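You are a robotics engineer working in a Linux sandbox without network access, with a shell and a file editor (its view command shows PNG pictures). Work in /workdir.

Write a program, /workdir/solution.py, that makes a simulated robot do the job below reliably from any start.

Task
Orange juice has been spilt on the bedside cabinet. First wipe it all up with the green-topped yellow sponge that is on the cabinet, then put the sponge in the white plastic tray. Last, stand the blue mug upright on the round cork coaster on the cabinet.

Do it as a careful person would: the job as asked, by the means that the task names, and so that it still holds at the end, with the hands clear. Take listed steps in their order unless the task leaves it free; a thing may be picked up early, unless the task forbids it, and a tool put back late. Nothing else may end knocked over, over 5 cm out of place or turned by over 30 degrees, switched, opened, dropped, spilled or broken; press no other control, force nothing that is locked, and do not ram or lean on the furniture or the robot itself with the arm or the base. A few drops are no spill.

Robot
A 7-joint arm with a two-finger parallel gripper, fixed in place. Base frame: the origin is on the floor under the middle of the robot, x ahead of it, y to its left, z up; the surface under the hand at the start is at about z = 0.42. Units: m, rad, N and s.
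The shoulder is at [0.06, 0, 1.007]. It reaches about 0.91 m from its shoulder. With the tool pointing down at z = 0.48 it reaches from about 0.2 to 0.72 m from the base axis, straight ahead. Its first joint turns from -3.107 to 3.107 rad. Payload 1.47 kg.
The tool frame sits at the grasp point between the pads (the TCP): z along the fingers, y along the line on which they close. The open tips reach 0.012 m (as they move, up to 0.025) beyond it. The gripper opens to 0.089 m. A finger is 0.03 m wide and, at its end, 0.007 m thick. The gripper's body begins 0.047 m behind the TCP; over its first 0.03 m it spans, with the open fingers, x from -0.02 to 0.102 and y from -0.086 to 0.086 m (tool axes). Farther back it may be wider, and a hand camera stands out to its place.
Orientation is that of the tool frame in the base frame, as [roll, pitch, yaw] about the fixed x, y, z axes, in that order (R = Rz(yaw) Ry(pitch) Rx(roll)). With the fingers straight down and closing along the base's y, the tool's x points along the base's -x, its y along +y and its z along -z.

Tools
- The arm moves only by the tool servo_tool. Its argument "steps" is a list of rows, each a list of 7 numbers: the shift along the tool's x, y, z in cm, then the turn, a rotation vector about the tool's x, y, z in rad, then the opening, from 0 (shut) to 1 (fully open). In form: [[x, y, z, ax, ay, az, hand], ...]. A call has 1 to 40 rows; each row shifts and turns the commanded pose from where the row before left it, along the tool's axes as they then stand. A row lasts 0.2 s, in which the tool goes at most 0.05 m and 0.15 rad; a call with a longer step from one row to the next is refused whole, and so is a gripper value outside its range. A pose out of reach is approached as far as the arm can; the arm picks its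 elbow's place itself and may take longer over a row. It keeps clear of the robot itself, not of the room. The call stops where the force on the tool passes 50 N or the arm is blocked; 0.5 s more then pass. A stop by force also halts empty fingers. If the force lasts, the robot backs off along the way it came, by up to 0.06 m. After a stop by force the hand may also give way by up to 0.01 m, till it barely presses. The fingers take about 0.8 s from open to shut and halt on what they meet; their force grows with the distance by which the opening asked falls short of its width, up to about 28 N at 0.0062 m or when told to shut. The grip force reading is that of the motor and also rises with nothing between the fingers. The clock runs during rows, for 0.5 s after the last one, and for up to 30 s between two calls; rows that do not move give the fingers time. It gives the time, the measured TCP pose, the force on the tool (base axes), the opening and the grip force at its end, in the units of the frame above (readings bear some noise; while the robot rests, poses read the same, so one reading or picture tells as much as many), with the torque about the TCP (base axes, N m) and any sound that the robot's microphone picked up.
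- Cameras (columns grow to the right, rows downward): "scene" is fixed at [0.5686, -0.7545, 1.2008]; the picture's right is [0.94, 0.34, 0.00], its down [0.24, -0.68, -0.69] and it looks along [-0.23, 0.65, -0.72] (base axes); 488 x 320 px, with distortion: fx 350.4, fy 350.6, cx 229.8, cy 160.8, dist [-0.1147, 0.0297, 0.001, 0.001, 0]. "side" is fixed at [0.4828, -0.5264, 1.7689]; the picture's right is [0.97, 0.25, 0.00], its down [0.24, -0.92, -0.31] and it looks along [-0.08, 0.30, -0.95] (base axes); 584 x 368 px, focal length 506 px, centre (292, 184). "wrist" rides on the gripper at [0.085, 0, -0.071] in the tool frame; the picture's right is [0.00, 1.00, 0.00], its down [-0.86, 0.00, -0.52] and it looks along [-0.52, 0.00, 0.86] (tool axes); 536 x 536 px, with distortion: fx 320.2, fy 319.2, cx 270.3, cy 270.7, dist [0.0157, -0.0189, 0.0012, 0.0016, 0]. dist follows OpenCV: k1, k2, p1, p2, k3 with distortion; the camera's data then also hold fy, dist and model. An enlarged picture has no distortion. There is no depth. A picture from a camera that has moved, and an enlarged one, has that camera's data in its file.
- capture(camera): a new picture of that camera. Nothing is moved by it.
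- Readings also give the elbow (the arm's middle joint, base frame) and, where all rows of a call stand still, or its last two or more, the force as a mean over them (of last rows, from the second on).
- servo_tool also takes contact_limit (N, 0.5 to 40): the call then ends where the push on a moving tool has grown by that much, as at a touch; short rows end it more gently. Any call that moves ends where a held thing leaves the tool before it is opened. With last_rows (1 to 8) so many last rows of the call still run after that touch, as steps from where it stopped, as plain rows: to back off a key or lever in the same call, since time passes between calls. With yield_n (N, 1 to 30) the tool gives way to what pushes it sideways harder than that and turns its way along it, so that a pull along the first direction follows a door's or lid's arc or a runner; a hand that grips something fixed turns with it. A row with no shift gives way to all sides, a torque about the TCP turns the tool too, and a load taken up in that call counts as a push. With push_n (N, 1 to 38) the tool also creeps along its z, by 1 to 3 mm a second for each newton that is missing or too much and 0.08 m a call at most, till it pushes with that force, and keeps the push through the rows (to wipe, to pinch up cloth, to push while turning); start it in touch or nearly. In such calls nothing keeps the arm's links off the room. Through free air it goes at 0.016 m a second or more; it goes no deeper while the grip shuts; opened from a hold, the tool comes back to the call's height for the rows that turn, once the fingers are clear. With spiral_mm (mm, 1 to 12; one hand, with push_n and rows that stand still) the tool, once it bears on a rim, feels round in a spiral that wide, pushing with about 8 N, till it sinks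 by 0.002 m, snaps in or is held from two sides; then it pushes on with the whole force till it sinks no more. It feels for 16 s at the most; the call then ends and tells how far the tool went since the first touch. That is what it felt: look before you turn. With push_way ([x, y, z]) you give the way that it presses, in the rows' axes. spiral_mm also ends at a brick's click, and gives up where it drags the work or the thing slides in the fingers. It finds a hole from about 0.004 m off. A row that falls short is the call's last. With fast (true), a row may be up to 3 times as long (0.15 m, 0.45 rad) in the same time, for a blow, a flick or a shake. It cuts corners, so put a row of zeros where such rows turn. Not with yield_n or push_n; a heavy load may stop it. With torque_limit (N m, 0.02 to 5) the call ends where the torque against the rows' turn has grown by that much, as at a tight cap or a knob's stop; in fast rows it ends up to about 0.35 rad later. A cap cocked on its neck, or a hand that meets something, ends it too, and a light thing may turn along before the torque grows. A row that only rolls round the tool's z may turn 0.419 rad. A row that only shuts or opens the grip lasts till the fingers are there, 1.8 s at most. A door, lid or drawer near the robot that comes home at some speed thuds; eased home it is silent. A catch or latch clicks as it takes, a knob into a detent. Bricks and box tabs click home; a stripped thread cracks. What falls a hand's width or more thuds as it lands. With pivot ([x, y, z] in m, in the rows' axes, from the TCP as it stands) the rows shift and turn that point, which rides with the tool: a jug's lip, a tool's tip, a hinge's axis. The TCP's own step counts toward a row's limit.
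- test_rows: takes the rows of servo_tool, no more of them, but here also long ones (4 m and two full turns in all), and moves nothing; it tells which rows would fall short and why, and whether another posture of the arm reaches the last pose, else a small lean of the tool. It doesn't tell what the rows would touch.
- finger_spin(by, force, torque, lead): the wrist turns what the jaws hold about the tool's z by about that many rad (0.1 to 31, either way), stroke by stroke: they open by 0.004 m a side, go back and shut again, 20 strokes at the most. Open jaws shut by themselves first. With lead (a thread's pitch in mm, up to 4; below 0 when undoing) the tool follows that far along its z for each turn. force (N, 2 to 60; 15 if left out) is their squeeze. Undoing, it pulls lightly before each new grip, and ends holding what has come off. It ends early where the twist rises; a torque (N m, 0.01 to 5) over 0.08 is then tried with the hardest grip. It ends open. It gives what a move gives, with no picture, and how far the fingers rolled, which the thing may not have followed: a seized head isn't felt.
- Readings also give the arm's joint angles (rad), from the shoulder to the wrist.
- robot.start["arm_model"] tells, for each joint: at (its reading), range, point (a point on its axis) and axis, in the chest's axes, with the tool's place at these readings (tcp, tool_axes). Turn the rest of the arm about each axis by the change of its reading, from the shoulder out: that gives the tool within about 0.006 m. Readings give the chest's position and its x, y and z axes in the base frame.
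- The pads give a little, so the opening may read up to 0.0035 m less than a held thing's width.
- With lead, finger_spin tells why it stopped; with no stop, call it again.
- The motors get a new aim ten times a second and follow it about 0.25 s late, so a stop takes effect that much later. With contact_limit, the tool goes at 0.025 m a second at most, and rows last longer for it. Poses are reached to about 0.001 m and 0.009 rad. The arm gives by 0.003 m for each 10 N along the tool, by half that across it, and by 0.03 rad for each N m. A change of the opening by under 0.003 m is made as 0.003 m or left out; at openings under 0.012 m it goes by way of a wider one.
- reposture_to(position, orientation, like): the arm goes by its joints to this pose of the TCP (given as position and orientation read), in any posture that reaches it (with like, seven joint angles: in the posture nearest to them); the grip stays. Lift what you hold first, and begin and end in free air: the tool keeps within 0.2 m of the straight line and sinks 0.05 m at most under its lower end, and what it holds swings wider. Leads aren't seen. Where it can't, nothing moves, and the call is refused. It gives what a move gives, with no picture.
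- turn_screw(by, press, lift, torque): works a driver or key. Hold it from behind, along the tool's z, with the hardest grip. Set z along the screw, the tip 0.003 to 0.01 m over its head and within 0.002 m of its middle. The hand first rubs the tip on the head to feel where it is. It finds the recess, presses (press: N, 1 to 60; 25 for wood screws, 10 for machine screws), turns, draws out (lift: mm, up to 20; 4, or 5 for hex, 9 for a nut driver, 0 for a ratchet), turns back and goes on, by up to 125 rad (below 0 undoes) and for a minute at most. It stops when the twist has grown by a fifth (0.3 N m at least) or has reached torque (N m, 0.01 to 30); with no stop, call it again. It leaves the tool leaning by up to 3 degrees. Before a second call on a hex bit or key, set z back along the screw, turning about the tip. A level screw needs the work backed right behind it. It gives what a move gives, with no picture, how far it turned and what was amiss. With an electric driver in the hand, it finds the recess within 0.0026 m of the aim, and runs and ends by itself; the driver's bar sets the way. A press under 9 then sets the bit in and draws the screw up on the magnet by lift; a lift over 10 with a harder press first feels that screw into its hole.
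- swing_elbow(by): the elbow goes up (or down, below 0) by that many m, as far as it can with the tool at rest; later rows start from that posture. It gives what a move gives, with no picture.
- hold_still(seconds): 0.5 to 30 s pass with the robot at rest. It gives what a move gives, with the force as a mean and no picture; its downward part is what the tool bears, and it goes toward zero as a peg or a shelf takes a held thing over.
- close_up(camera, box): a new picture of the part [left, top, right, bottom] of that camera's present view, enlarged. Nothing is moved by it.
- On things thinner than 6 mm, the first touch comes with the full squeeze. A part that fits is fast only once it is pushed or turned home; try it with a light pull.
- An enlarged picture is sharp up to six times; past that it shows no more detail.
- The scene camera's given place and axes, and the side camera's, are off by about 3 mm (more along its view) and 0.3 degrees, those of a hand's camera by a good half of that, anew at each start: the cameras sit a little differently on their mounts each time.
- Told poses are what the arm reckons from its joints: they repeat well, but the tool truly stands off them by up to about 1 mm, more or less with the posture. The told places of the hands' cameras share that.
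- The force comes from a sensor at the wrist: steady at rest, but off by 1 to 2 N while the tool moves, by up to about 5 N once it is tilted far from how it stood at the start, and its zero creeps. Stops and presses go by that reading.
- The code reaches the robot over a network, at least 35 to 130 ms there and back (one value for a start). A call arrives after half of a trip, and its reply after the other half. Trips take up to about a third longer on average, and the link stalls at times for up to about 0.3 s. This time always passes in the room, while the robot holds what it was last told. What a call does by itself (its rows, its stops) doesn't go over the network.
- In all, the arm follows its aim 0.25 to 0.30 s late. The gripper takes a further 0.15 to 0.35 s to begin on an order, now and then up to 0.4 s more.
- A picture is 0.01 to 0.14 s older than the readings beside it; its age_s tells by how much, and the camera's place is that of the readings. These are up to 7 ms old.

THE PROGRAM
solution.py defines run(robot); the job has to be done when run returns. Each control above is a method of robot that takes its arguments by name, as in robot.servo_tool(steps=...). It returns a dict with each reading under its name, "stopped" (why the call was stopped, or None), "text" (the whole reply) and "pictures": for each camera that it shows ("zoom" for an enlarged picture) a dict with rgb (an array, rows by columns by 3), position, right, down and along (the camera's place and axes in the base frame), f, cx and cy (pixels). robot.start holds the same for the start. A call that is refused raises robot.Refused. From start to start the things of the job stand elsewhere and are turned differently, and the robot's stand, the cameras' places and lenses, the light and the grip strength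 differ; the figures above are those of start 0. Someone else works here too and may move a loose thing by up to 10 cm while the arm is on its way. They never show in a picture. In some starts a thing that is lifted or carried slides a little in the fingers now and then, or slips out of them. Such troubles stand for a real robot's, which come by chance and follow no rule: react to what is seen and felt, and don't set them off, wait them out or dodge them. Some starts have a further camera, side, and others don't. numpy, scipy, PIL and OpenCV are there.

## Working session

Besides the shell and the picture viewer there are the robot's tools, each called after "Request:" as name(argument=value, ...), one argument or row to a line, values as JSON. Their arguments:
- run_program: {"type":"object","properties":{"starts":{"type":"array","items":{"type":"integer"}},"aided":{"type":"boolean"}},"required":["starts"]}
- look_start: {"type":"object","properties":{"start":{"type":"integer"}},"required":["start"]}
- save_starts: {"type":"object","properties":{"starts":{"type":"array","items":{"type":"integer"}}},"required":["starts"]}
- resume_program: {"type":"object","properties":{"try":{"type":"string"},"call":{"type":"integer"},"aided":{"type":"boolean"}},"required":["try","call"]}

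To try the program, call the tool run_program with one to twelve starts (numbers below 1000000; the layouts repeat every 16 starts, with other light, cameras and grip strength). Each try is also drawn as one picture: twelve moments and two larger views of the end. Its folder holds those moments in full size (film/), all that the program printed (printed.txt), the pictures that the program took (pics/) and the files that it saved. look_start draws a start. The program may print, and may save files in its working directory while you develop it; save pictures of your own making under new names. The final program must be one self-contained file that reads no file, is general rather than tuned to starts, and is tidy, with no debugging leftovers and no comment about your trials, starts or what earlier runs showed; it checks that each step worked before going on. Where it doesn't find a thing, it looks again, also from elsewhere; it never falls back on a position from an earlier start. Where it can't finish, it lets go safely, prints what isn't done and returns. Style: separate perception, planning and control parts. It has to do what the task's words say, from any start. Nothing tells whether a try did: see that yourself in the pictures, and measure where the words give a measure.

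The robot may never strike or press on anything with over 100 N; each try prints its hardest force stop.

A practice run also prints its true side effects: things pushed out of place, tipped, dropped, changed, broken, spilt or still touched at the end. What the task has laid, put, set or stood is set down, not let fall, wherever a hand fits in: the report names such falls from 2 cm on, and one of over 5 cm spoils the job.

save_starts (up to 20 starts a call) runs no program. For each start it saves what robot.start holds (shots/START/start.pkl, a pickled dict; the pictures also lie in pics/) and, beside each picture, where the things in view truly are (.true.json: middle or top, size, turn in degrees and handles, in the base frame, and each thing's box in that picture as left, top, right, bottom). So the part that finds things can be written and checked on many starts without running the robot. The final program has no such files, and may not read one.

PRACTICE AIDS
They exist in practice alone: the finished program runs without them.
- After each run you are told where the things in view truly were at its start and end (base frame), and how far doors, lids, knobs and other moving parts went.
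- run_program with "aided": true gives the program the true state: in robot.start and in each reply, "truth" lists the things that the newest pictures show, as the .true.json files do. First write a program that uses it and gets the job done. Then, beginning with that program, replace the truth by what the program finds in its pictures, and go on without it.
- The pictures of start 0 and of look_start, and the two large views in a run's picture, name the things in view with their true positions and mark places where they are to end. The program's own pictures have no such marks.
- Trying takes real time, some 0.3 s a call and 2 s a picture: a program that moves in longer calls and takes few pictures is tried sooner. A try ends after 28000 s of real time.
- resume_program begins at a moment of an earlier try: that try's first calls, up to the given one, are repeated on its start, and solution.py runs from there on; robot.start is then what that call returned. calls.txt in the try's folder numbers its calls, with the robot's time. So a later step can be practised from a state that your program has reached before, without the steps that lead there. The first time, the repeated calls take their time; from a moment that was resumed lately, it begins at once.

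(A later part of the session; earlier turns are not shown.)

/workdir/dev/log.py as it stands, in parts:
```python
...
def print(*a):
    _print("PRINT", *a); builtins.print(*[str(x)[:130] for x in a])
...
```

View /workdir/runs/035_start36485/film.png

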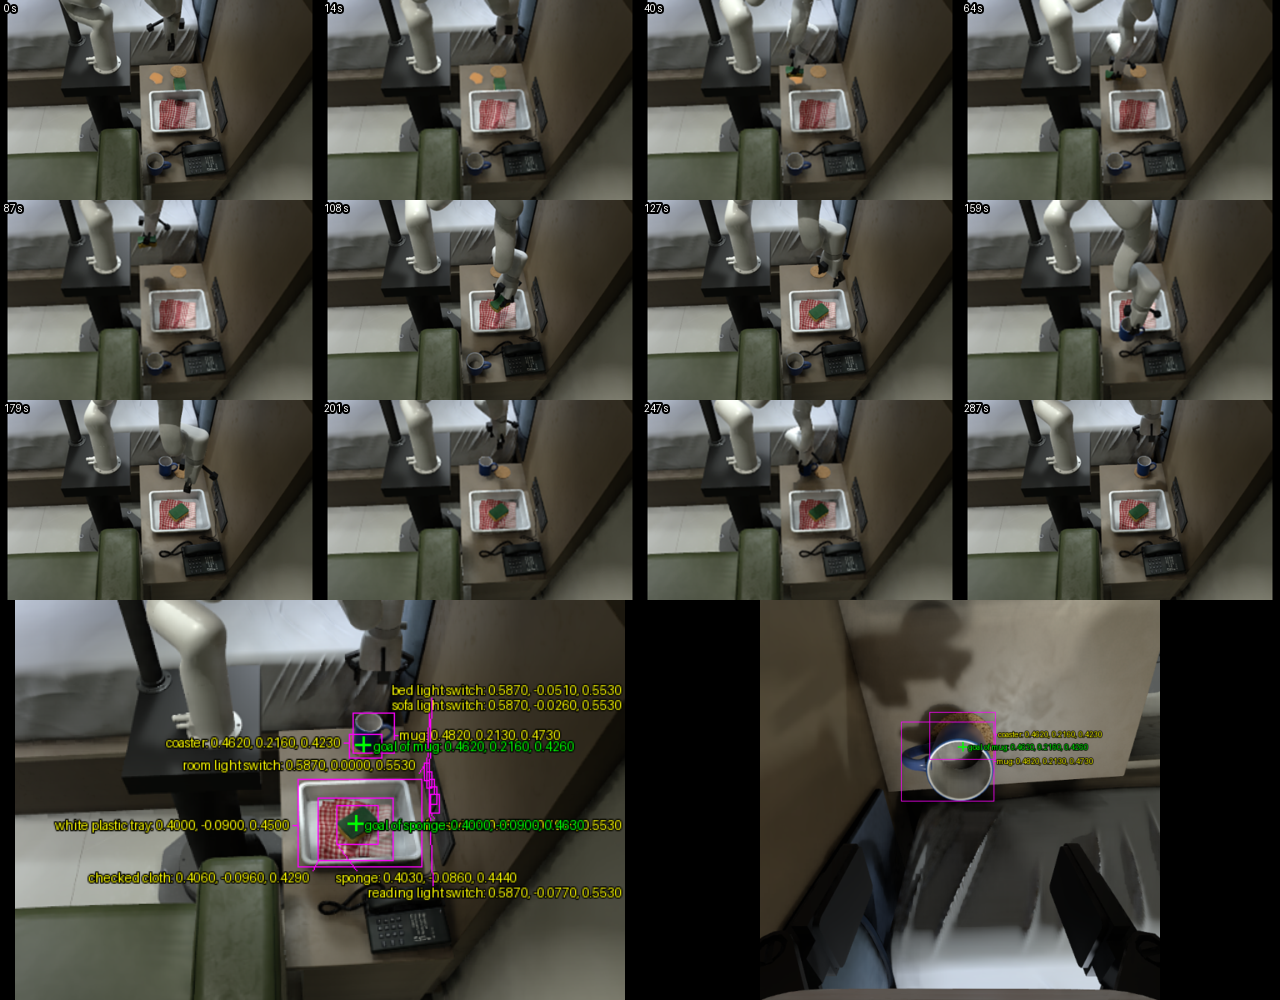

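Request:
run_program(
  starts=[40376,41673,42970,44267,45564,46861,48158,49455],
)

```text
start 40376: the program ran to its end; ended at 230 s after 115 calls; force stops 0; side effects: none; picture: runs/036_start40376/film.png
truly, at the start (base frame, m): sponge middle [0.581, 0.119, 0.436]; white plastic tray middle [0.5, -0.09, 0.45], turned -90.0 degrees; mug middle [0.396, -0.408, 0.467], turned 167.0 degrees; coaster top [0.562, 0.236, 0.426], turned -89.0 degrees; checked cloth middle [0.506, -0.096, 0.429], its own corners [[0.418, 0.008, 0.427], [0.409, -0.011, 0.429], [0.461, 0.008, 0.426], [0.453, 0.014, 0.432]], 26% lying open; bed light switch middle [0.687, -0.051, 0.553], turned to 7.0 degrees (shut -7.0, open 7.0); reading light switch middle [0.687, -0.077, 0.553], turned to -7.0 degrees (shut -7.0, open 7.0); sofa light switch middle [0.687, -0.026, 0.553], turned to 7.0 degrees (shut -7.0, open 7.0); fan switch middle [0.687, -0.102, 0.553], turned to -7.0 degrees (shut -7.0, open 7.0); room light switch middle [0.687, 0.0, 0.553], turned to 7.0 degrees (shut -7.0, open 7.0); telephone line plug middle [0.686, -0.134, 0.523], turned -90.0 degrees; coiled handset cord middle [0.464, -0.297, 0.43]; telephone handset middle [0.588, -0.313, 0.466], turned -88.0 degrees; telephone line cord middle [0.655, -0.217, 0.435]; star key middle [0.523, -0.363, 0.45], slid to -0.0 (shut 0.0, open 0.002); seven key middle [0.539, -0.362, 0.451], slid to -0.0 (shut 0.0, open 0.002)
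truly, at the end (base frame, m): sponge middle [0.494, -0.087, 0.444]; white plastic tray middle [0.5, -0.09, 0.45], turned -90.0 degrees; mug middle [0.552, 0.246, 0.473], turned 133.0 degrees; coaster top [0.562, 0.236, 0.426], turned -89.0 degrees; coaster middle [0.562, 0.236, 0.423], turned -89.0 degrees; room light switch middle [0.687, 0.0, 0.553], turned to 7.0 degrees (shut -7.0, open 7.0); sofa light switch middle [0.687, -0.026, 0.553], turned to 7.0 degrees (shut -7.0, open 7.0); bed light switch middle [0.687, -0.051, 0.553], turned to 7.0 degrees (shut -7.0, open 7.0); reading light switch middle [0.687, -0.077, 0.553], turned to -7.0 degrees (shut -7.0, open 7.0); fan switch middle [0.687, -0.102, 0.553], turned to -7.0 degrees (shut -7.0, open 7.0); checked cloth middle [0.507, -0.096, 0.429], its own corners [[0.418, 0.008, 0.427], [0.409, -0.011, 0.428], [0.461, 0.008, 0.426], [0.453, 0.014, 0.432]], 26% lying open
truly, parts that move: bed light switch turns from -7 (shut) to 7 (open) degrees: 7 at the start, 7 to 7 on the way, 7 at the end; reading light switch turns from -7 (shut) to 7 (open) degrees: -7 at the start, -7 to -7 on the way, -7 at the end; sofa light switch turns from -7 (shut) to 7 (open) degrees: 7 at the start, 7 to 7 on the way, 7 at the end; fan switch turns from -7 (shut) to 7 (open) degrees: -7 at the start, -7 to -7 on the way, -7 at the end; room light switch turns from -7 (shut) to 7 (open) degrees: 7 at the start, 7 to 7 on the way, 7 at the end; star key slides from 0 (shut) to 2 (open) mm: -0 at the start, -0 to -0 on the way, -0 at the end; seven key slides from 0 (shut) to 2 (open) mm: -0 at the start, -0 to -0 on the way, -0 at the end; upper bedside drawer slides from 0 (shut) to 260 (open) mm: 0 at the start, 0 to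 0 on the way, 0 at the end
Done: the juice is wiped up, the sponge is in the tray and the mug stands on the coaster.

start 41673: the program ran to its end; ended at 223 s after 113 calls; force stops 0; side effects: none; picture: runs/036_start41673/film.png
truly, at the start (base frame, m): sponge middle [0.43, 0.1, 0.436]; white plastic tray middle [0.4, -0.09, 0.45], turned -90.0 degrees; mug middle [0.27, -0.398, 0.467], turned -90.0 degrees; coaster top [0.545, 0.11, 0.426], turned -1.0 degrees; fan switch middle [0.587, -0.102, 0.553], turned to -7.0 degrees (shut -7.0, open 7.0); coiled handset cord middle [0.364, -0.297, 0.43]; reading light switch middle [0.587, -0.076, 0.553], turned to -7.0 degrees (shut -7.0, open 7.0); checked cloth middle [0.406, -0.096, 0.429], its own corners [[0.318, 0.008, 0.427], [0.309, -0.011, 0.429], [0.361, 0.008, 0.426], [0.353, 0.014, 0.432]], 26% lying open; telephone line plug middle [0.586, -0.134, 0.523], turned -90.0 degrees; telephone handset middle [0.488, -0.313, 0.466], turned -88.0 degrees; bed light switch middle [0.587, -0.051, 0.553], turned to 7.0 degrees (shut -7.0, open 7.0); star key middle [0.423, -0.363, 0.45], slid to -0.0 (shut 0.0, open 0.002); seven key middle [0.439, -0.362, 0.451], slid to -0.0 (shut 0.0, open 0.002); sofa light switch middle [0.587, -0.025, 0.553], turned to 7.0 degrees (shut -7.0, open 7.0); four key middle [0.454, -0.362, 0.453], slid to -0.0 (shut 0.0, open 0.002); one key middle [0.47, -0.361, 0.455], slid to -0.0 (shut 0.0, open 0.002)
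truly, at the end (base frame, m): sponge middle [0.4, -0.084, 0.444]; white plastic tray middle [0.4, -0.09, 0.45], turned -90.0 degrees; mug middle [0.537, 0.127, 0.473], turned 110.0 degrees; coaster top [0.545, 0.11, 0.426], turned -1.0 degrees; room light switch middle [0.587, 0.0, 0.553], turned to 7.0 degrees (shut -7.0, open 7.0); sofa light switch middle [0.587, -0.025, 0.553], turned to 7.0 degrees (shut -7.0, open 7.0); bed light switch middle [0.587, -0.051, 0.553], turned to 7.0 degrees (shut -7.0, open 7.0); reading light switch middle [0.587, -0.076, 0.553], turned to -7.0 degrees (shut -7.0, open 7.0); fan switch middle [0.587, -0.102, 0.553], turned to -7.0 degrees (shut -7.0, open 7.0); coaster middle [0.545, 0.11, 0.423], turned -1.0 degrees; telephone line plug middle [0.586, -0.134, 0.523], turned -90.0 degrees; checked cloth middle [0.406, -0.096, 0.429], its own corners [[0.318, 0.008, 0.427], [0.309, -0.011, 0.428], [0.361, 0.008, 0.426], [0.353, 0.014, 0.431]], 26% lying open; telephone line cord middle [0.555, -0.217, 0.435]
truly, parts that move: fan switch turns from -7 (shut) to 7 (open) degrees: -7 at the start, -7 to -7 on the way, -7 at the end; reading light switch turns from -7 (shut) to 7 (open) degrees: -7 at the start, -7 to -7 on the way, -7 at the end; bed light switch turns from -7 (shut) to 7 (open) degrees: 7 at the start, 7 to 7 on the way, 7 at the end; star key slides from 0 (shut) to 2 (open) mm: -0 at the start, -0 to -0 on the way, -0 at the end; seven key slides from 0 (shut) to 2 (open) mm: -0 at the start, -0 to -0 on the way, -0 at the end; sofa light switch turns from -7 (shut) to 7 (open) degrees: 7 at the start, 7 to 7 on the way, 7 at the end; four key slides from 0 (shut) to 2 (open) mm: -0 at the start, -0 to -0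 on the way, -0 at the end; one key slides from 0 (shut) to 2 (open) mm: -0 at the start, -0 to -0 on the way, -0 at the end
Done: the juice is wiped up, the sponge is in the tray and the mug stands on the coaster.

start 42970: the program ran to its end; ended at 240 s after 118 calls; force stops 0; side effects: none; picture: runs/036_start42970/film.png
truly, at the start (base frame, m): sponge middle [0.528, 0.099, 0.436]; white plastic tray middle [0.45, -0.09, 0.45], turned -90.0 degrees; mug middle [0.309, -0.424, 0.467], turned -1.0 degrees; coaster top [0.509, 0.209, 0.426], turned 0.0 degrees; fan switch middle [0.637, -0.102, 0.553], turned to -7.0 degrees (shut -7.0, open 7.0); reading light switch middle [0.637, -0.077, 0.553], turned to -7.0 degrees (shut -7.0, open 7.0); bed light switch middle [0.637, -0.051, 0.553], turned to 7.0 degrees (shut -7.0, open 7.0); sofa light switch middle [0.637, -0.026, 0.553], turned to 7.0 degrees (shut -7.0, open 7.0); checked cloth middle [0.456, -0.096, 0.429], its own corners [[0.368, 0.008, 0.427], [0.359, -0.011, 0.429], [0.411, 0.008, 0.426], [0.403, 0.014, 0.432]], 26% lying open; telephone line plug middle [0.636, -0.134, 0.523], turned -90.0 degrees; room light switch middle [0.637, 0.0, 0.553], turned to 7.0 degrees (shut -7.0, open 7.0); coiled handset cord middle [0.414, -0.297, 0.43]; telephone handset middle [0.538, -0.313, 0.466], turned -88.0 degrees; telephone line cord middle [0.605, -0.217, 0.435]; star key middle [0.473, -0.363, 0.45], slid to -0.0 (shut 0.0, open 0.002); seven key middle [0.489, -0.362, 0.451], slid to -0.0 (shut 0.0, open 0.002)
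truly, at the end (base frame, m): sponge middle [0.447, -0.085, 0.444]; white plastic tray middle [0.45, -0.09, 0.45], turned -90.0 degrees; mug middle [0.519, 0.194, 0.473], turned -55.0 degrees; coaster top [0.509, 0.209, 0.426], turned 0.0 degrees; room light switch middle [0.637, 0.0, 0.553], turned to 7.0 degrees (shut -7.0, open 7.0); sofa light switch middle [0.637, -0.026, 0.553], turned to 7.0 degrees (shut -7.0, open 7.0); coaster middle [0.509, 0.209, 0.423], turned 0.0 degrees; bed light switch middle [0.637, -0.051, 0.553], turned to 7.0 degrees (shut -7.0, open 7.0); reading light switch middle [0.637, -0.077, 0.553], turned to -7.0 degrees (shut -7.0, open 7.0); fan switch middle [0.637, -0.102, 0.553], turned to -7.0 degrees (shut -7.0, open 7.0); checked cloth middle [0.457, -0.096, 0.429], its own corners [[0.368, 0.008, 0.427], [0.359, -0.011, 0.428], [0.412, 0.008, 0.425], [0.403, 0.014, 0.432]], 26% lying open
truly, parts that move: fan switch turns from -7 (shut) to 7 (open) degrees: -7 at the start, -7 to -7 on the way, -7 at the end; reading light switch turns from -7 (shut) to 7 (open) degrees: -7 at the start, -7 to -7 on the way, -7 at the end; bed light switch turns from -7 (shut) to 7 (open) degrees: 7 at the start, 7 to 7 on the way, 7 at the end; sofa light switch turns from -7 (shut) to 7 (open) degrees: 7 at the start, 7 to 7 on the way, 7 at the end; room light switch turns from -7 (shut) to 7 (open) degrees: 7 at the start, 7 to 7 on the way, 7 at the end; star key slides from 0 (shut) to 2 (open) mm: -0 at the start, -0 to -0 on the way, -0 at the end; seven key slides from 0 (shut) to 2 (open) mm: -0 at the start, -0 to -0 on the way, -0 at the end; four key slides from 0 (shut) to 2 (open) mm: -0 at the start, -0 to -0 on the way,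 -0 at the end
Done: the juice is wiped up, the sponge is in the tray and the mug stands on the coaster.

start 44267: the program ran to its end; ended at 221 s after 111 calls; force stops 0; side effects: none; picture: runs/036_start44267/film.png
truly, at the start (base frame, m): sponge middle [0.48, 0.1, 0.436]; white plastic tray middle [0.45, -0.09, 0.45], turned -90.0 degrees; mug middle [0.385, -0.4, 0.467], turned -85.0 degrees; coaster top [0.593, 0.194, 0.426], turned 11.0 degrees; coiled handset cord middle [0.414, -0.297, 0.43]; star key middle [0.473, -0.363, 0.45], slid to -0.0 (shut 0.0, open 0.002); zero key middle [0.474, -0.381, 0.45], slid to -0.0 (shut 0.0, open 0.002); seven key middle [0.489, -0.362, 0.451], slid to -0.0 (shut 0.0, open 0.002); eight key middle [0.489, -0.38, 0.451], slid to -0.0 (shut 0.0, open 0.002); hash key middle [0.474, -0.399, 0.45], slid to -0.0 (shut 0.0, open 0.002); four key middle [0.504, -0.362, 0.453], slid to -0.0 (shut 0.0, open 0.002); telephone handset middle [0.538, -0.313, 0.466], turned -88.0 degrees; nine key middle [0.49, -0.398, 0.451], slid to -0.0 (shut 0.0, open 0.002); five key middle [0.505, -0.38, 0.453], slid to -0.0 (shut 0.0, open 0.002); one key middle [0.52, -0.361, 0.455], slid to -0.0 (shut 0.0, open 0.002); redial key middle [0.478, -0.419, 0.45], slid to -0.0 (shut 0.0, open 0.002)
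truly, at the end (base frame, m): sponge middle [0.452, -0.084, 0.444]; white plastic tray middle [0.45, -0.09, 0.45], turned -90.0 degrees; mug middle [0.578, 0.207, 0.473], turned 126.0 degrees; coaster top [0.593, 0.194, 0.426], turned 11.0 degrees; coaster middle [0.593, 0.194, 0.423], turned 11.0 degrees; room light switch middle [0.637, 0.0, 0.553], turned to 7.0 degrees (shut -7.0, open 7.0); sofa light switch middle [0.637, -0.026, 0.553], turned to 7.0 degrees (shut -7.0, open 7.0); bed light switch middle [0.637, -0.051, 0.553], turned to 7.0 degrees (shut -7.0, open 7.0); reading light switch middle [0.637, -0.077, 0.553], turned to -7.0 degrees (shut -7.0, open 7.0); fan switch middle [0.637, -0.102, 0.553], turned to -7.0 degrees (shut -7.0, open 7.0); checked cloth middle [0.456, -0.096, 0.429], its own corners [[0.368, 0.008, 0.427], [0.359, -0.011, 0.428], [0.411, 0.008, 0.426], [0.403, 0.014, 0.431]], 26% lying open
truly, parts that move: star key slides from 0 (shut) to 2 (open) mm: -0 at the start, -0 to -0 on the way, -0 at the end; zero key slides from 0 (shut) to 2 (open) mm: -0 at the start, -0 to -0 on the way, -0 at the end; seven key slides from 0 (shut) to 2 (open) mm: -0 at the start, -0 to -0 on the way, -0 at the end; eight key slides from 0 (shut) to 2 (open) mm: -0 at the start, -0 to -0 on the way, -0 at the end; hash key slides from 0 (shut) to 2 (open) mm: -0 at the start, -0 to -0 on the way, -0 at the end; four key slides from 0 (shut) to 2 (open) mm: -0 at the start, -0 to -0 on the way, -0 at the end; nine key slides from 0 (shut) to 2 (open) mm: -0 at the start, -0 to -0 on the way, -0 at the end; five key slides from 0 (shut) to 2 (open) mm: -0 at the start, -0 to -0 on the way, -0 at the end
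Done: the juice is wiped up, the sponge is in the tray and the mug stands on the coaster.

start 45564: the program ran to its end; ended at 204 s after 99 calls; force stops 0; side effects: none; picture: runs/036_start45564/film.png
truly, at the start (base frame, m): sponge middle [0.505, 0.148, 0.436]; white plastic tray middle [0.5, -0.09, 0.45], turned -90.0 degrees; mug middle [0.355, -0.411, 0.467], turned 176.0 degrees; coaster top [0.63, 0.195, 0.426], turned 128.0 degrees; room light switch middle [0.687, 0.0, 0.553], turned to 7.0 degrees (shut -7.0, open 7.0); sofa light switch middle [0.687, -0.026, 0.553], turned to 7.0 degrees (shut -7.0, open 7.0); bed light switch middle [0.687, -0.051, 0.553], turned to 7.0 degrees (shut -7.0, open 7.0); reading light switch middle [0.687, -0.077, 0.553], turned to -7.0 degrees (shut -7.0, open 7.0); fan switch middle [0.687, -0.102, 0.553], turned to -7.0 degrees (shut -7.0, open 7.0); telephone line plug middle [0.686, -0.134, 0.523], turned -90.0 degrees; coaster middle [0.63, 0.195, 0.423], turned 128.0 degrees; checked cloth middle [0.506, -0.096, 0.429], its own corners [[0.418, 0.008, 0.427], [0.409, -0.011, 0.429], [0.461, 0.008, 0.426], [0.453, 0.014, 0.432]], 26% lying open; telephone line cord middle [0.655, -0.217, 0.435]
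truly, at the end (base frame, m): sponge middle [0.498, -0.083, 0.444]; white plastic tray middle [0.5, -0.09, 0.45], turned -90.0 degrees; mug middle [0.64, 0.179, 0.473], turned -67.0 degrees; coaster top [0.63, 0.195, 0.426], turned 128.0 degrees; room light switch middle [0.687, 0.0, 0.553], turned to 7.0 degrees (shut -7.0, open 7.0); coaster middle [0.63, 0.195, 0.423], turned 128.0 degrees; sofa light switch middle [0.687, -0.026, 0.553], turned to 7.0 degrees (shut -7.0, open 7.0); bed light switch middle [0.687, -0.051, 0.553], turned to 7.0 degrees (shut -7.0, open 7.0); reading light switch middle [0.687, -0.077, 0.553], turned to -7.0 degrees (shut -7.0, open 7.0); fan switch middle [0.687, -0.102, 0.553], turned to -7.0 degrees (shut -7.0, open 7.0); telephone line plug middle [0.686, -0.134, 0.523], turned -90.0 degrees; checked cloth middle [0.506, -0.096, 0.429], its own corners [[0.418, 0.009, 0.427], [0.408, -0.011, 0.428], [0.461, 0.008, 0.426], [0.453, 0.014, 0.432]], 26% lying open
truly, parts that move: room light switch turns from -7 (shut) to 7 (open) degrees: 7 at the start, 7 to 7 on the way, 7 at the end; sofa light switch turns from -7 (shut) to 7 (open) degrees: 7 at the start, 7 to 7 on the way, 7 at the end; bed light switch turns from -7 (shut) to 7 (open) degrees: 7 at the start, 7 to 7 on the way, 7 at the end; reading light switch turns from -7 (shut) to 7 (open) degrees: -7 at the start, -7 to -7 on the way, -7 at the end; fan switch turns from -7 (shut) to 7 (open) degrees: -7 at the start, -7 to -7 on the way, -7 at the end; upper bedside drawer slides from 0 (shut) to 260 (open) mm: 0 at the start, 0 to 0 on the way, 0 at the end; lower bedside drawer slides from 0 (shut) to 260 (open) mm: 0 at the start, 0 to 0 on the way, 0 at the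 end; seven key slides from 0 (shut) to 2 (open) mm: -0 at the start, -0 to -0 on the way, -0 at the end
Done: the juice is wiped up, the sponge is in the tray and the mug stands on the coaster.

start 46861: the program ran to its end; ended at 232 s after 114 calls; force stops 0; side effects: none; picture: runs/036_start46861/film.png
truly, at the start (base frame, m): sponge middle [0.536, 0.103, 0.436]; white plastic tray middle [0.45, -0.09, 0.45], turned -90.0 degrees; mug middle [0.323, -0.398, 0.467], turned 102.0 degrees; coaster top [0.586, 0.226, 0.426], turned 180.0 degrees; bed light switch middle [0.637, -0.051, 0.553], turned to 7.0 degrees (shut -7.0, open 7.0); sofa light switch middle [0.637, -0.026, 0.553], turned to 7.0 degrees (shut -7.0, open 7.0); reading light switch middle [0.637, -0.077, 0.553], turned to -7.0 degrees (shut -7.0, open 7.0); room light switch middle [0.637, 0.0, 0.553], turned to 7.0 degrees (shut -7.0, open 7.0); fan switch middle [0.637, -0.102, 0.553], turned to -7.0 degrees (shut -7.0, open 7.0); telephone line plug middle [0.636, -0.134, 0.523], turned -90.0 degrees; checked cloth middle [0.456, -0.096, 0.429], its own corners [[0.368, 0.008, 0.427], [0.359, -0.011, 0.429], [0.411, 0.008, 0.426], [0.403, 0.014, 0.432]], 26% lying open; telephone line cord middle [0.605, -0.217, 0.435]; telephone handset middle [0.538, -0.313, 0.466], turned -88.0 degrees; coiled handset cord middle [0.414, -0.297, 0.43]; four key middle [0.504, -0.362, 0.453], slid to -0.0 (shut 0.0, open 0.002); seven key middle [0.489, -0.362, 0.451], slid to -0.0 (shut 0.0, open 0.002)
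truly, at the end (base frame, m): sponge middle [0.452, -0.084, 0.444]; white plastic tray middle [0.45, -0.09, 0.45], turned -90.0 degrees; mug middle [0.589, 0.213, 0.473], turned -63.0 degrees; coaster top [0.586, 0.226, 0.426], turned 180.0 degrees; coaster middle [0.586, 0.226, 0.423], turned 180.0 degrees; room light switch middle [0.637, 0.0, 0.553], turned to 7.0 degrees (shut -7.0, open 7.0); sofa light switch middle [0.637, -0.026, 0.553], turned to 7.0 degrees (shut -7.0, open 7.0); bed light switch middle [0.637, -0.051, 0.553], turned to 7.0 degrees (shut -7.0, open 7.0); reading light switch middle [0.637, -0.077, 0.553], turned to -7.0 degrees (shut -7.0, open 7.0); fan switch middle [0.637, -0.102, 0.553], turned to -7.0 degrees (shut -7.0, open 7.0); checked cloth middle [0.456, -0.096, 0.429], its own corners [[0.368, 0.008, 0.427], [0.359, -0.011, 0.429], [0.411, 0.008, 0.426], [0.403, 0.014, 0.432]], 26% lying open
truly, parts that move: bed light switch turns from -7 (shut) to 7 (open) degrees: 7 at the start, 7 to 7 on the way, 7 at the end; sofa light switch turns from -7 (shut) to 7 (open) degrees: 7 at the start, 7 to 7 on the way, 7 at the end; reading light switch turns from -7 (shut) to 7 (open) degrees: -7 at the start, -7 to -7 on the way, -7 at the end; room light switch turns from -7 (shut) to 7 (open) degrees: 7 at the start, 7 to 7 on the way, 7 at the end; fan switch turns from -7 (shut) to 7 (open) degrees: -7 at the start, -7 to -7 on the way, -7 at the end; four key slides from 0 (shut) to 2 (open) mm: -0 at the start, -0 to -0 on the way, -0 at the end; seven key slides from 0 (shut) to 2 (open) mm: -0 at the start, -0 to -0 on the way, -0 at the end; upper bedside drawer slides from 0 (shut) to 260 (open) mm: 0 at the start, 0 to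 0 on the way, 0 at the end
Done: the juice is wiped up, the sponge is in the tray and the mug stands on the coaster.

start 48158: the program ran to its end; ended at 213 s after 108 calls; force stops 0; side effects: none; picture: runs/036_start48158/film.png
truly, at the start (base frame, m): sponge middle [0.48, 0.1, 0.436]; white plastic tray middle [0.45, -0.09, 0.45], turned -90.0 degrees; mug middle [0.32, -0.398, 0.467], turned -90.0 degrees; coaster top [0.482, 0.234, 0.426], turned -38.0 degrees; fan switch middle [0.637, -0.102, 0.553], turned to -7.0 degrees (shut -7.0, open 7.0); reading light switch middle [0.637, -0.077, 0.553], turned to -7.0 degrees (shut -7.0, open 7.0); bed light switch middle [0.637, -0.051, 0.553], turned to 7.0 degrees (shut -7.0, open 7.0); checked cloth middle [0.456, -0.096, 0.429], its own corners [[0.368, 0.008, 0.427], [0.359, -0.011, 0.429], [0.411, 0.008, 0.426], [0.403, 0.014, 0.432]], 26% lying open; sofa light switch middle [0.637, -0.026, 0.553], turned to 7.0 degrees (shut -7.0, open 7.0); telephone line plug middle [0.636, -0.134, 0.523], turned -90.0 degrees; room light switch middle [0.637, 0.0, 0.553], turned to 7.0 degrees (shut -7.0, open 7.0); coiled handset cord middle [0.414, -0.297, 0.43]; telephone handset middle [0.538, -0.313, 0.466], turned -88.0 degrees; telephone line cord middle [0.605, -0.217, 0.435]; star key middle [0.473, -0.363, 0.45], slid to -0.0 (shut 0.0, open 0.002); seven key middle [0.489, -0.362, 0.451], slid to -0.0 (shut 0.0, open 0.002)
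truly, at the end (base frame, m): sponge middle [0.45, -0.082, 0.444]; white plastic tray middle [0.45, -0.09, 0.45], turned -90.0 degrees; mug middle [0.481, 0.223, 0.473], turned -85.0 degrees; coaster top [0.482, 0.234, 0.426], turned -38.0 degrees; coaster middle [0.482, 0.234, 0.423], turned -38.0 degrees; room light switch middle [0.637, 0.0, 0.553], turned to 7.0 degrees (shut -7.0, open 7.0); sofa light switch middle [0.637, -0.026, 0.553], turned to 7.0 degrees (shut -7.0, open 7.0); bed light switch middle [0.637, -0.051, 0.553], turned to 7.0 degrees (shut -7.0, open 7.0); reading light switch middle [0.637, -0.077, 0.553], turned to -7.0 degrees (shut -7.0, open 7.0); fan switch middle [0.637, -0.102, 0.553], turned to -7.0 degrees (shut -7.0, open 7.0); checked cloth middle [0.457, -0.096, 0.429], its own corners [[0.368, 0.008, 0.427], [0.359, -0.011, 0.428], [0.411, 0.008, 0.426], [0.403, 0.014, 0.432]], 26% lying open
truly, parts that move: fan switch turns from -7 (shut) to 7 (open) degrees: -7 at the start, -7 to -7 on the way, -7 at the end; reading light switch turns from -7 (shut) to 7 (open) degrees: -7 at the start, -7 to -7 on the way, -7 at the end; bed light switch turns from -7 (shut) to 7 (open) degrees: 7 at the start, 7 to 7 on the way, 7 at the end; sofa light switch turns from -7 (shut) to 7 (open) degrees: 7 at the start, 7 to 7 on the way, 7 at the end; room light switch turns from -7 (shut) to 7 (open) degrees: 7 at the start, 7 to 7 on the way, 7 at the end; star key slides from 0 (shut) to 2 (open) mm: -0 at the start, -0 to -0 on the way, -0 at the end; seven key slides from 0 (shut) to 2 (open) mm: -0 at the start, -0 to -0 on the way, -0 at the end; four key slides from 0 (shut) to 2 (open) mm: -0 at the start, -0 to -0 on the way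, -0 at the end
Done: the juice is wiped up, the sponge is in the tray and the mug stands on the coaster.

start 49455: the program ran to its end; ended at 208 s after 106 calls; force stops 0; side effects: none; picture: runs/036_start49455/film.png
truly, at the start (base frame, m): sponge middle [0.467, 0.093, 0.436]; white plastic tray middle [0.45, -0.09, 0.45], turned -90.0 degrees; mug middle [0.346, -0.396, 0.467], turned 17.0 degrees; coaster top [0.475, 0.206, 0.426], turned 166.0 degrees; fan switch middle [0.637, -0.102, 0.553], turned to -7.0 degrees (shut -7.0, open 7.0); reading light switch middle [0.637, -0.077, 0.553], turned to -7.0 degrees (shut -7.0, open 7.0); bed light switch middle [0.637, -0.051, 0.553], turned to 7.0 degrees (shut -7.0, open 7.0); sofa light switch middle [0.637, -0.026, 0.553], turned to 7.0 degrees (shut -7.0, open 7.0); room light switch middle [0.637, 0.0, 0.553], turned to 7.0 degrees (shut -7.0, open 7.0); checked cloth middle [0.456, -0.096, 0.429], its own corners [[0.368, 0.008, 0.427], [0.359, -0.011, 0.429], [0.411, 0.008, 0.426], [0.403, 0.014, 0.432]], 26% lying open; telephone line plug middle [0.636, -0.134, 0.523], turned -90.0 degrees; coiled handset cord middle [0.414, -0.297, 0.43]; telephone handset middle [0.538, -0.313, 0.466], turned -88.0 degrees; telephone line cord middle [0.605, -0.217, 0.435]; star key middle [0.473, -0.363, 0.45], slid to -0.0 (shut 0.0, open 0.002); seven key middle [0.489, -0.362, 0.451], slid to -0.0 (shut 0.0, open 0.002)
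truly, at the end (base frame, m): sponge middle [0.449, -0.088, 0.444]; white plastic tray middle [0.45, -0.09, 0.45], turned -90.0 degrees; mug middle [0.49, 0.211, 0.473], turned 16.0 degrees; coaster top [0.475, 0.206, 0.426], turned 166.0 degrees; coaster middle [0.475, 0.206, 0.423], turned 166.0 degrees; room light switch middle [0.637, 0.0, 0.553], turned to 7.0 degrees (shut -7.0, open 7.0); sofa light switch middle [0.637, -0.026, 0.553], turned to 7.0 degrees (shut -7.0, open 7.0); bed light switch middle [0.637, -0.051, 0.553], turned to 7.0 degrees (shut -7.0, open 7.0); reading light switch middle [0.637, -0.077, 0.553], turned to -7.0 degrees (shut -7.0, open 7.0); fan switch middle [0.637, -0.102, 0.553], turned to -7.0 degrees (shut -7.0, open 7.0); checked cloth middle [0.456, -0.096, 0.429], its own corners [[0.368, 0.008, 0.427], [0.359, -0.011, 0.428], [0.411, 0.008, 0.426], [0.403, 0.014, 0.432]], 26% lying open
truly, parts that move: fan switch turns from -7 (shut) to 7 (open) degrees: -7 at the start, -7 to -7 on the way, -7 at the end; reading light switch turns from -7 (shut) to 7 (open) degrees: -7 at the start, -7 to -7 on the way, -7 at the end; bed light switch turns from -7 (shut) to 7 (open) degrees: 7 at the start, 7 to 7 on the way, 7 at the end; sofa light switch turns from -7 (shut) to 7 (open) degrees: 7 at the start, 7 to 7 on the way, 7 at the end; room light switch turns from -7 (shut) to 7 (open) degrees: 7 at the start, 7 to 7 on the way, 7 at the end; star key slides from 0 (shut) to 2 (open) mm: -0 at the start, -0 to -0 on the way, -0 at the end; seven key slides from 0 (shut) to 2 (open) mm: -0 at the start, -0 to -0 on the way, -0 at the end; four key slides from 0 (shut) to 2 (open) mm: -0 at the start, -0 to -0 on the way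, -0 at the end
Done: the juice is wiped up, the sponge is in the tray and the mug stands on the coaster.
```

```bash
cd /workdir && cat dev/t30.py dev/t31.py; cat dev/summ.py | head -40; ls runs/035_start30000 runs/035_start30000/film
```

```text
exec(open('dev/t29.py').read().split('rows=[]')[0])
rows=[]
for d in sorted(glob.glob('runs/03[12]_*'),key=lambda d:int(d.split('start')[1])):
    s=int(d.split('start')[1]); tr=Place(0.523,0.396,math.pi/4) if s%16==3 else Place(TRAY[s%16],-0.09,0)
    cab=tr.compose(Place(-0.001,0.009,0)); fs=sorted(glob.glob(d+'/pics/*.png')); S=[f for f in fs if 'scene' in f]
    late=[f for f in S if int(os.path.basename(f)[:3])>10]; T=[]
    for f in (S[0],late[1]):
        m=Map(View(load(f),cab),TOP_Z,(0.22,0.26),0.0022,Place(-0.1,0.26)); im=m.rgb*m.seen[...,None]
        T.append(np.clip(im*120/max(np.median(im[m.seen].mean(-1)),1),0,255).astype(np.uint8)[::-1,::-1,::-1])
    W=[f for f in fs[fs.index(late[1]):] if 'wrist' in f]
    for f in (W[3],W[-2]):
        im=cv2.imread(f); im=(255*(im/255)**0.7).astype(np.uint8); T.append(cv2.resize(im,(101,101),interpolation=cv2.INTER_AREA))
    t=np.ascontiguousarray(np.hstack(T)); cv2.putText(t,str(s),(3,14),0,0.5,(0,255,255),1); rows.append(cv2.copyMakeBorder(t,2,2,2,2,0,value=(255,255,255)))
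rows+= [rows[0]*0]*2
cv2.imwrite('dev/o.png',np.vstack([np.hstack(rows[i:i+3]) for i in range(0,18,3)]))
exec(open('dev/t29.py').read().split('rows=[]')[0])
def pose_of(c):
    y=np.array(c['right']); a=np.array(c['along']); d=np.array(c['down'])
    x=-0.517*a-0.856*d; z=0.856*a-0.517*d; R=np.array([x,y,z]).T
    return Pose.of(np.array(c['position'])-R@(0.085,0,-0.071),R)
for d in sorted(glob.glob('runs/03[12]_*'),key=lambda d:int(d.split('start')[1])):
    fs=sorted(glob.glob(d+'/pics/*.png')); late=[f for f in fs if 'scene' in f and int(os.path.basename(f)[:3])>10]
    W=[f for f in fs[fs.index(late[1]):] if 'wrist' in f]; a,b=load(W[3]),load(W[-2]); pa,pb=pose_of(a),pose_of(b)
    hold=Pose(0,0,pa.z-TOP_Z,0,pa.lean); ha,hb=measure_hold(View(a,Place()),pa,hold),measure_hold(View(b,Place()),pb,hold)
    print(d[9:],'grip z',round(pa.z,3),'land z',round(pb.z,3),'slide by height mm',round(1000*(pb.z-pa.z-COASTER_HEIGHT)),'by picture',ha and hb and round(1000*(hb.z-ha.z)))
import sys,re,glob
for d in sorted(glob.glob(f'runs/{sys.argv[1]}_*'), key=lambda d:int(d.split('start')[1])):
    try: L=open(d+'/log.txt').read().split('\n')
    except Exception as e: print(d,'no log'); continue
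    W=[(float(m.group(1)),l.split()[0]) for l in L if (m:=re.search(r' W(-?[\d.]+)',l)) and 'get_bearings' not in l]
    J=[abs(eval(m.group(1))[4]) for l in L if (m:=re.search(r' J(\[[^\]]*\])',l))]
    print(d,'minW',min(W),'maxJ5',max(J),'straighten',sum('straighten' in l for l in L))
    last=None; prev=""; shown=0
    for l in L:
        if l[:1].isdigit(): prev=l.split()[0]
        if l.startswith('PRINT') and 'Done' not in l or 'REFUSED' in l or 'TEXT' in l or ('stopped' in l and 'as much as' not in l and 'changed by as' not in l and 'changed by' not in l) or 'MOVED' in l and 'grip<' not in pl: shown+=1; shown<=8 and print('   @'+prev,l.strip()[:200])
        m=re.search(r'hold (\[.*\])',l)
        if m:
            if last and m.group(1)!=last and eval(m.group(1))[2]>0.04 and eval(last)[2]>0.04: print('   @'+prev,'hold',last,'->',m.group(1))
            last=m.group(1)
        if not l.startswith('      '): pl=l
runs/035_start30000:
calls.txt
film
film.png
pics
printed.txt
solution.py

runs/035_start30000/film:
00_0s.png
01_12s.png
02_24s.png
03_42s.png
04_58s.png
05_85s.png
06_100s.png
07_118s.png
08_137s.png
09_162s.png
10_182s.png
11_206s.png
```

```bash
cd /workdir && sed -i "s/03\[12\]_/03[56]_/" dev/t30.py dev/t31.py && python3 dev/t30.py && python3 dev/t31.py; python3 - <<'EOF'
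import numpy as np, cv2, glob
R={30000:(.618,.158,130,.635,.146),31297:(.618,.24,170,.645,.239),32594:(.567,.178,120,.579,.163),33891:(.341,.695,85,.34,.674),35188:(.525,.243,137,.545,.232),36485:(.482,.213,-8,.462,.216),37782:(.521,.234,-160,.538,.242),39079:(.526,.224,161,.541,.218),40376:(.552,.246,133,.562,.236),41673:(.537,.127,110,.545,.11),42970:(.519,.194,-55,.509,.209),44267:(.578,.207,126,.593,.194),45564:(.64,.179,-67,.63,.195),46861:(.589,.213,-63,.586,.226),48158:(.481,.223,-85,.482,.234),49455:(.49,.211,16,.475,.206)}
print({s:round(1000*np.hypot(x-.019*np.cos(np.radians(a))-cx,y-.019*np.sin(np.radians(a))-cy)) for s,(x,y,a,cx,cy) in R.items()})
T=[]
for d in sorted(glob.glob('runs/03[56]_*'),key=lambda d:int(d.split('start')[1])):
    im=cv2.imread(sorted(glob.glob(d+'/film/*.png'))[-1]); im=(255*(im/255)**0.75).astype(np.uint8); im=cv2.resize(im,(420,276),interpolation=cv2.INTER_AREA)
    cv2.putText(im,d.split('start')[1],(3,14),0,0.5,(0,255,255),1); T.append(im)
cv2.imwrite('dev/o2.png',np.vstack([np.hstack(T[i:i+4]) for i in range(0,16,4)]))
EOF
md5sum solution.py runs/03[56]_*/solution.py | awk '{print $1}' | sort | uniq -c
```

```text
start30000 grip z 0.489 land z 0.496 slide by height mm 1 by picture 1
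start31297 grip z 0.49 land z 0.496 slide by height mm 0 by picture 0
start32594 grip z 0.488 land z 0.494 slide by height mm 0 by picture 0
start33891 grip z 0.492 land z 0.497 slide by height mm 0 by picture 0
start35188 grip z 0.49 land z 0.5 slide by height mm 4 by picture 3
start36485 grip z 0.485 land z 0.494 slide by height mm 3 by picture 7
start37782 grip z 0.488 land z 0.494 slide by height mm 0 by picture 0
start39079 grip z 0.482 land z 0.489 slide by height mm 0 by picture -4
start40376 grip z 0.481 land z 0.503 slide by height mm 17 by picture 17
start41673 grip z 0.489 land z 0.495 slide by height mm 0 by picture 0
start42970 grip z 0.49 land z 0.505 slide by height mm 8 by picture 8
start44267 grip z 0.486 land z 0.517 slide by height mm 25 by picture 26
start45564 grip z 0.487 land z 0.494 slide by height mm 1 by picture 1
start46861 grip z 0.485 land z 0.491 slide by height mm 0 by picture 0
start48158 grip z 0.485 land z 0.5 slide by height mm 9 by picture 7
start49455 grip z 0.482 land z 0.495 slide by height mm 7 by picture 6
{30000: 5, 31297: 9, 32594: 3, 33891: 2, 35188: 6, 36485: 1, 37782: 2, 39079: 3, 40376: 5, 41673: 2, 42970: 1, 44267: 5, 45564: 3, 46861: 7, 48158: 8, 49455: 3}
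     17 0d4e858dacd01b0f91337c058feac142
```

View /workdir/dev/o.png

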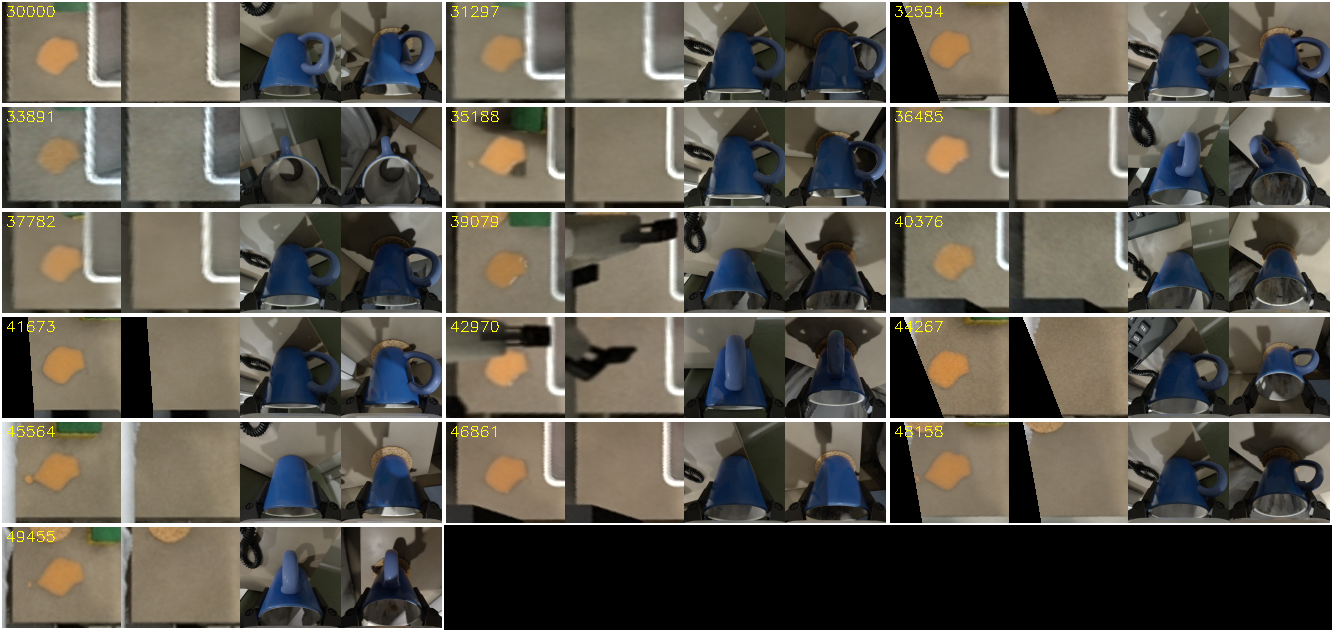

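View /workdir/dev/o2.png

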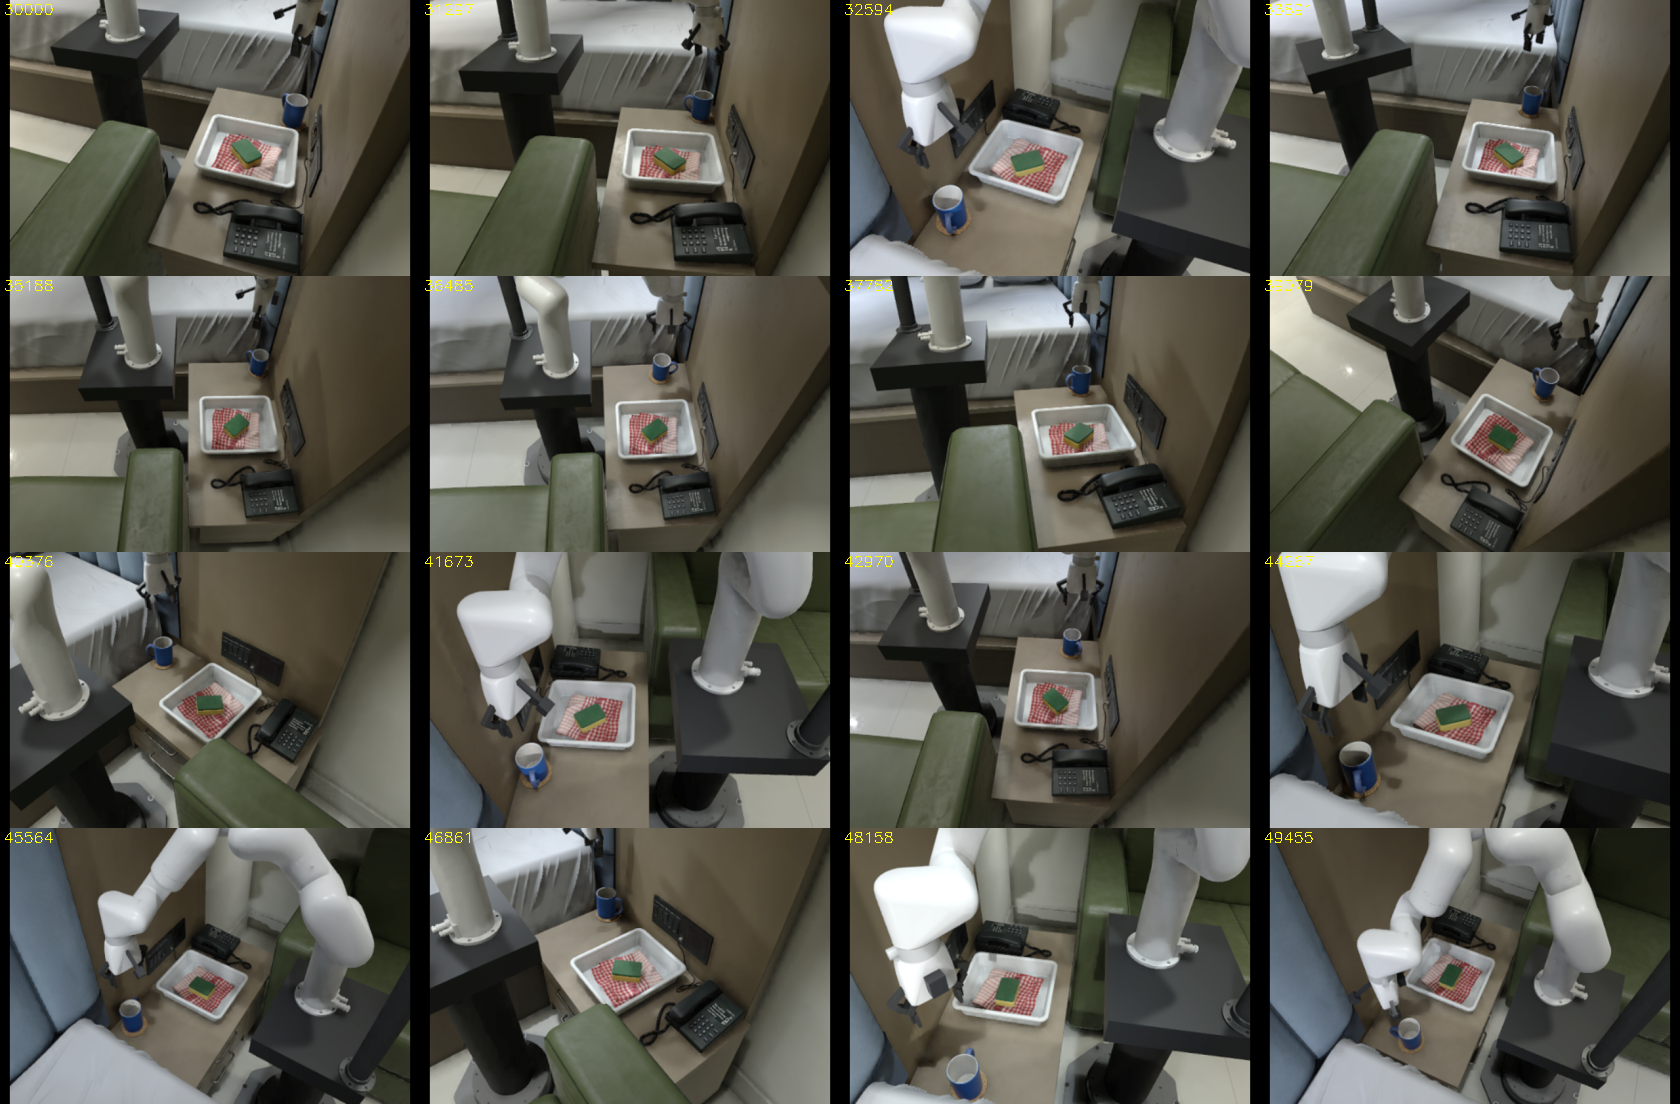

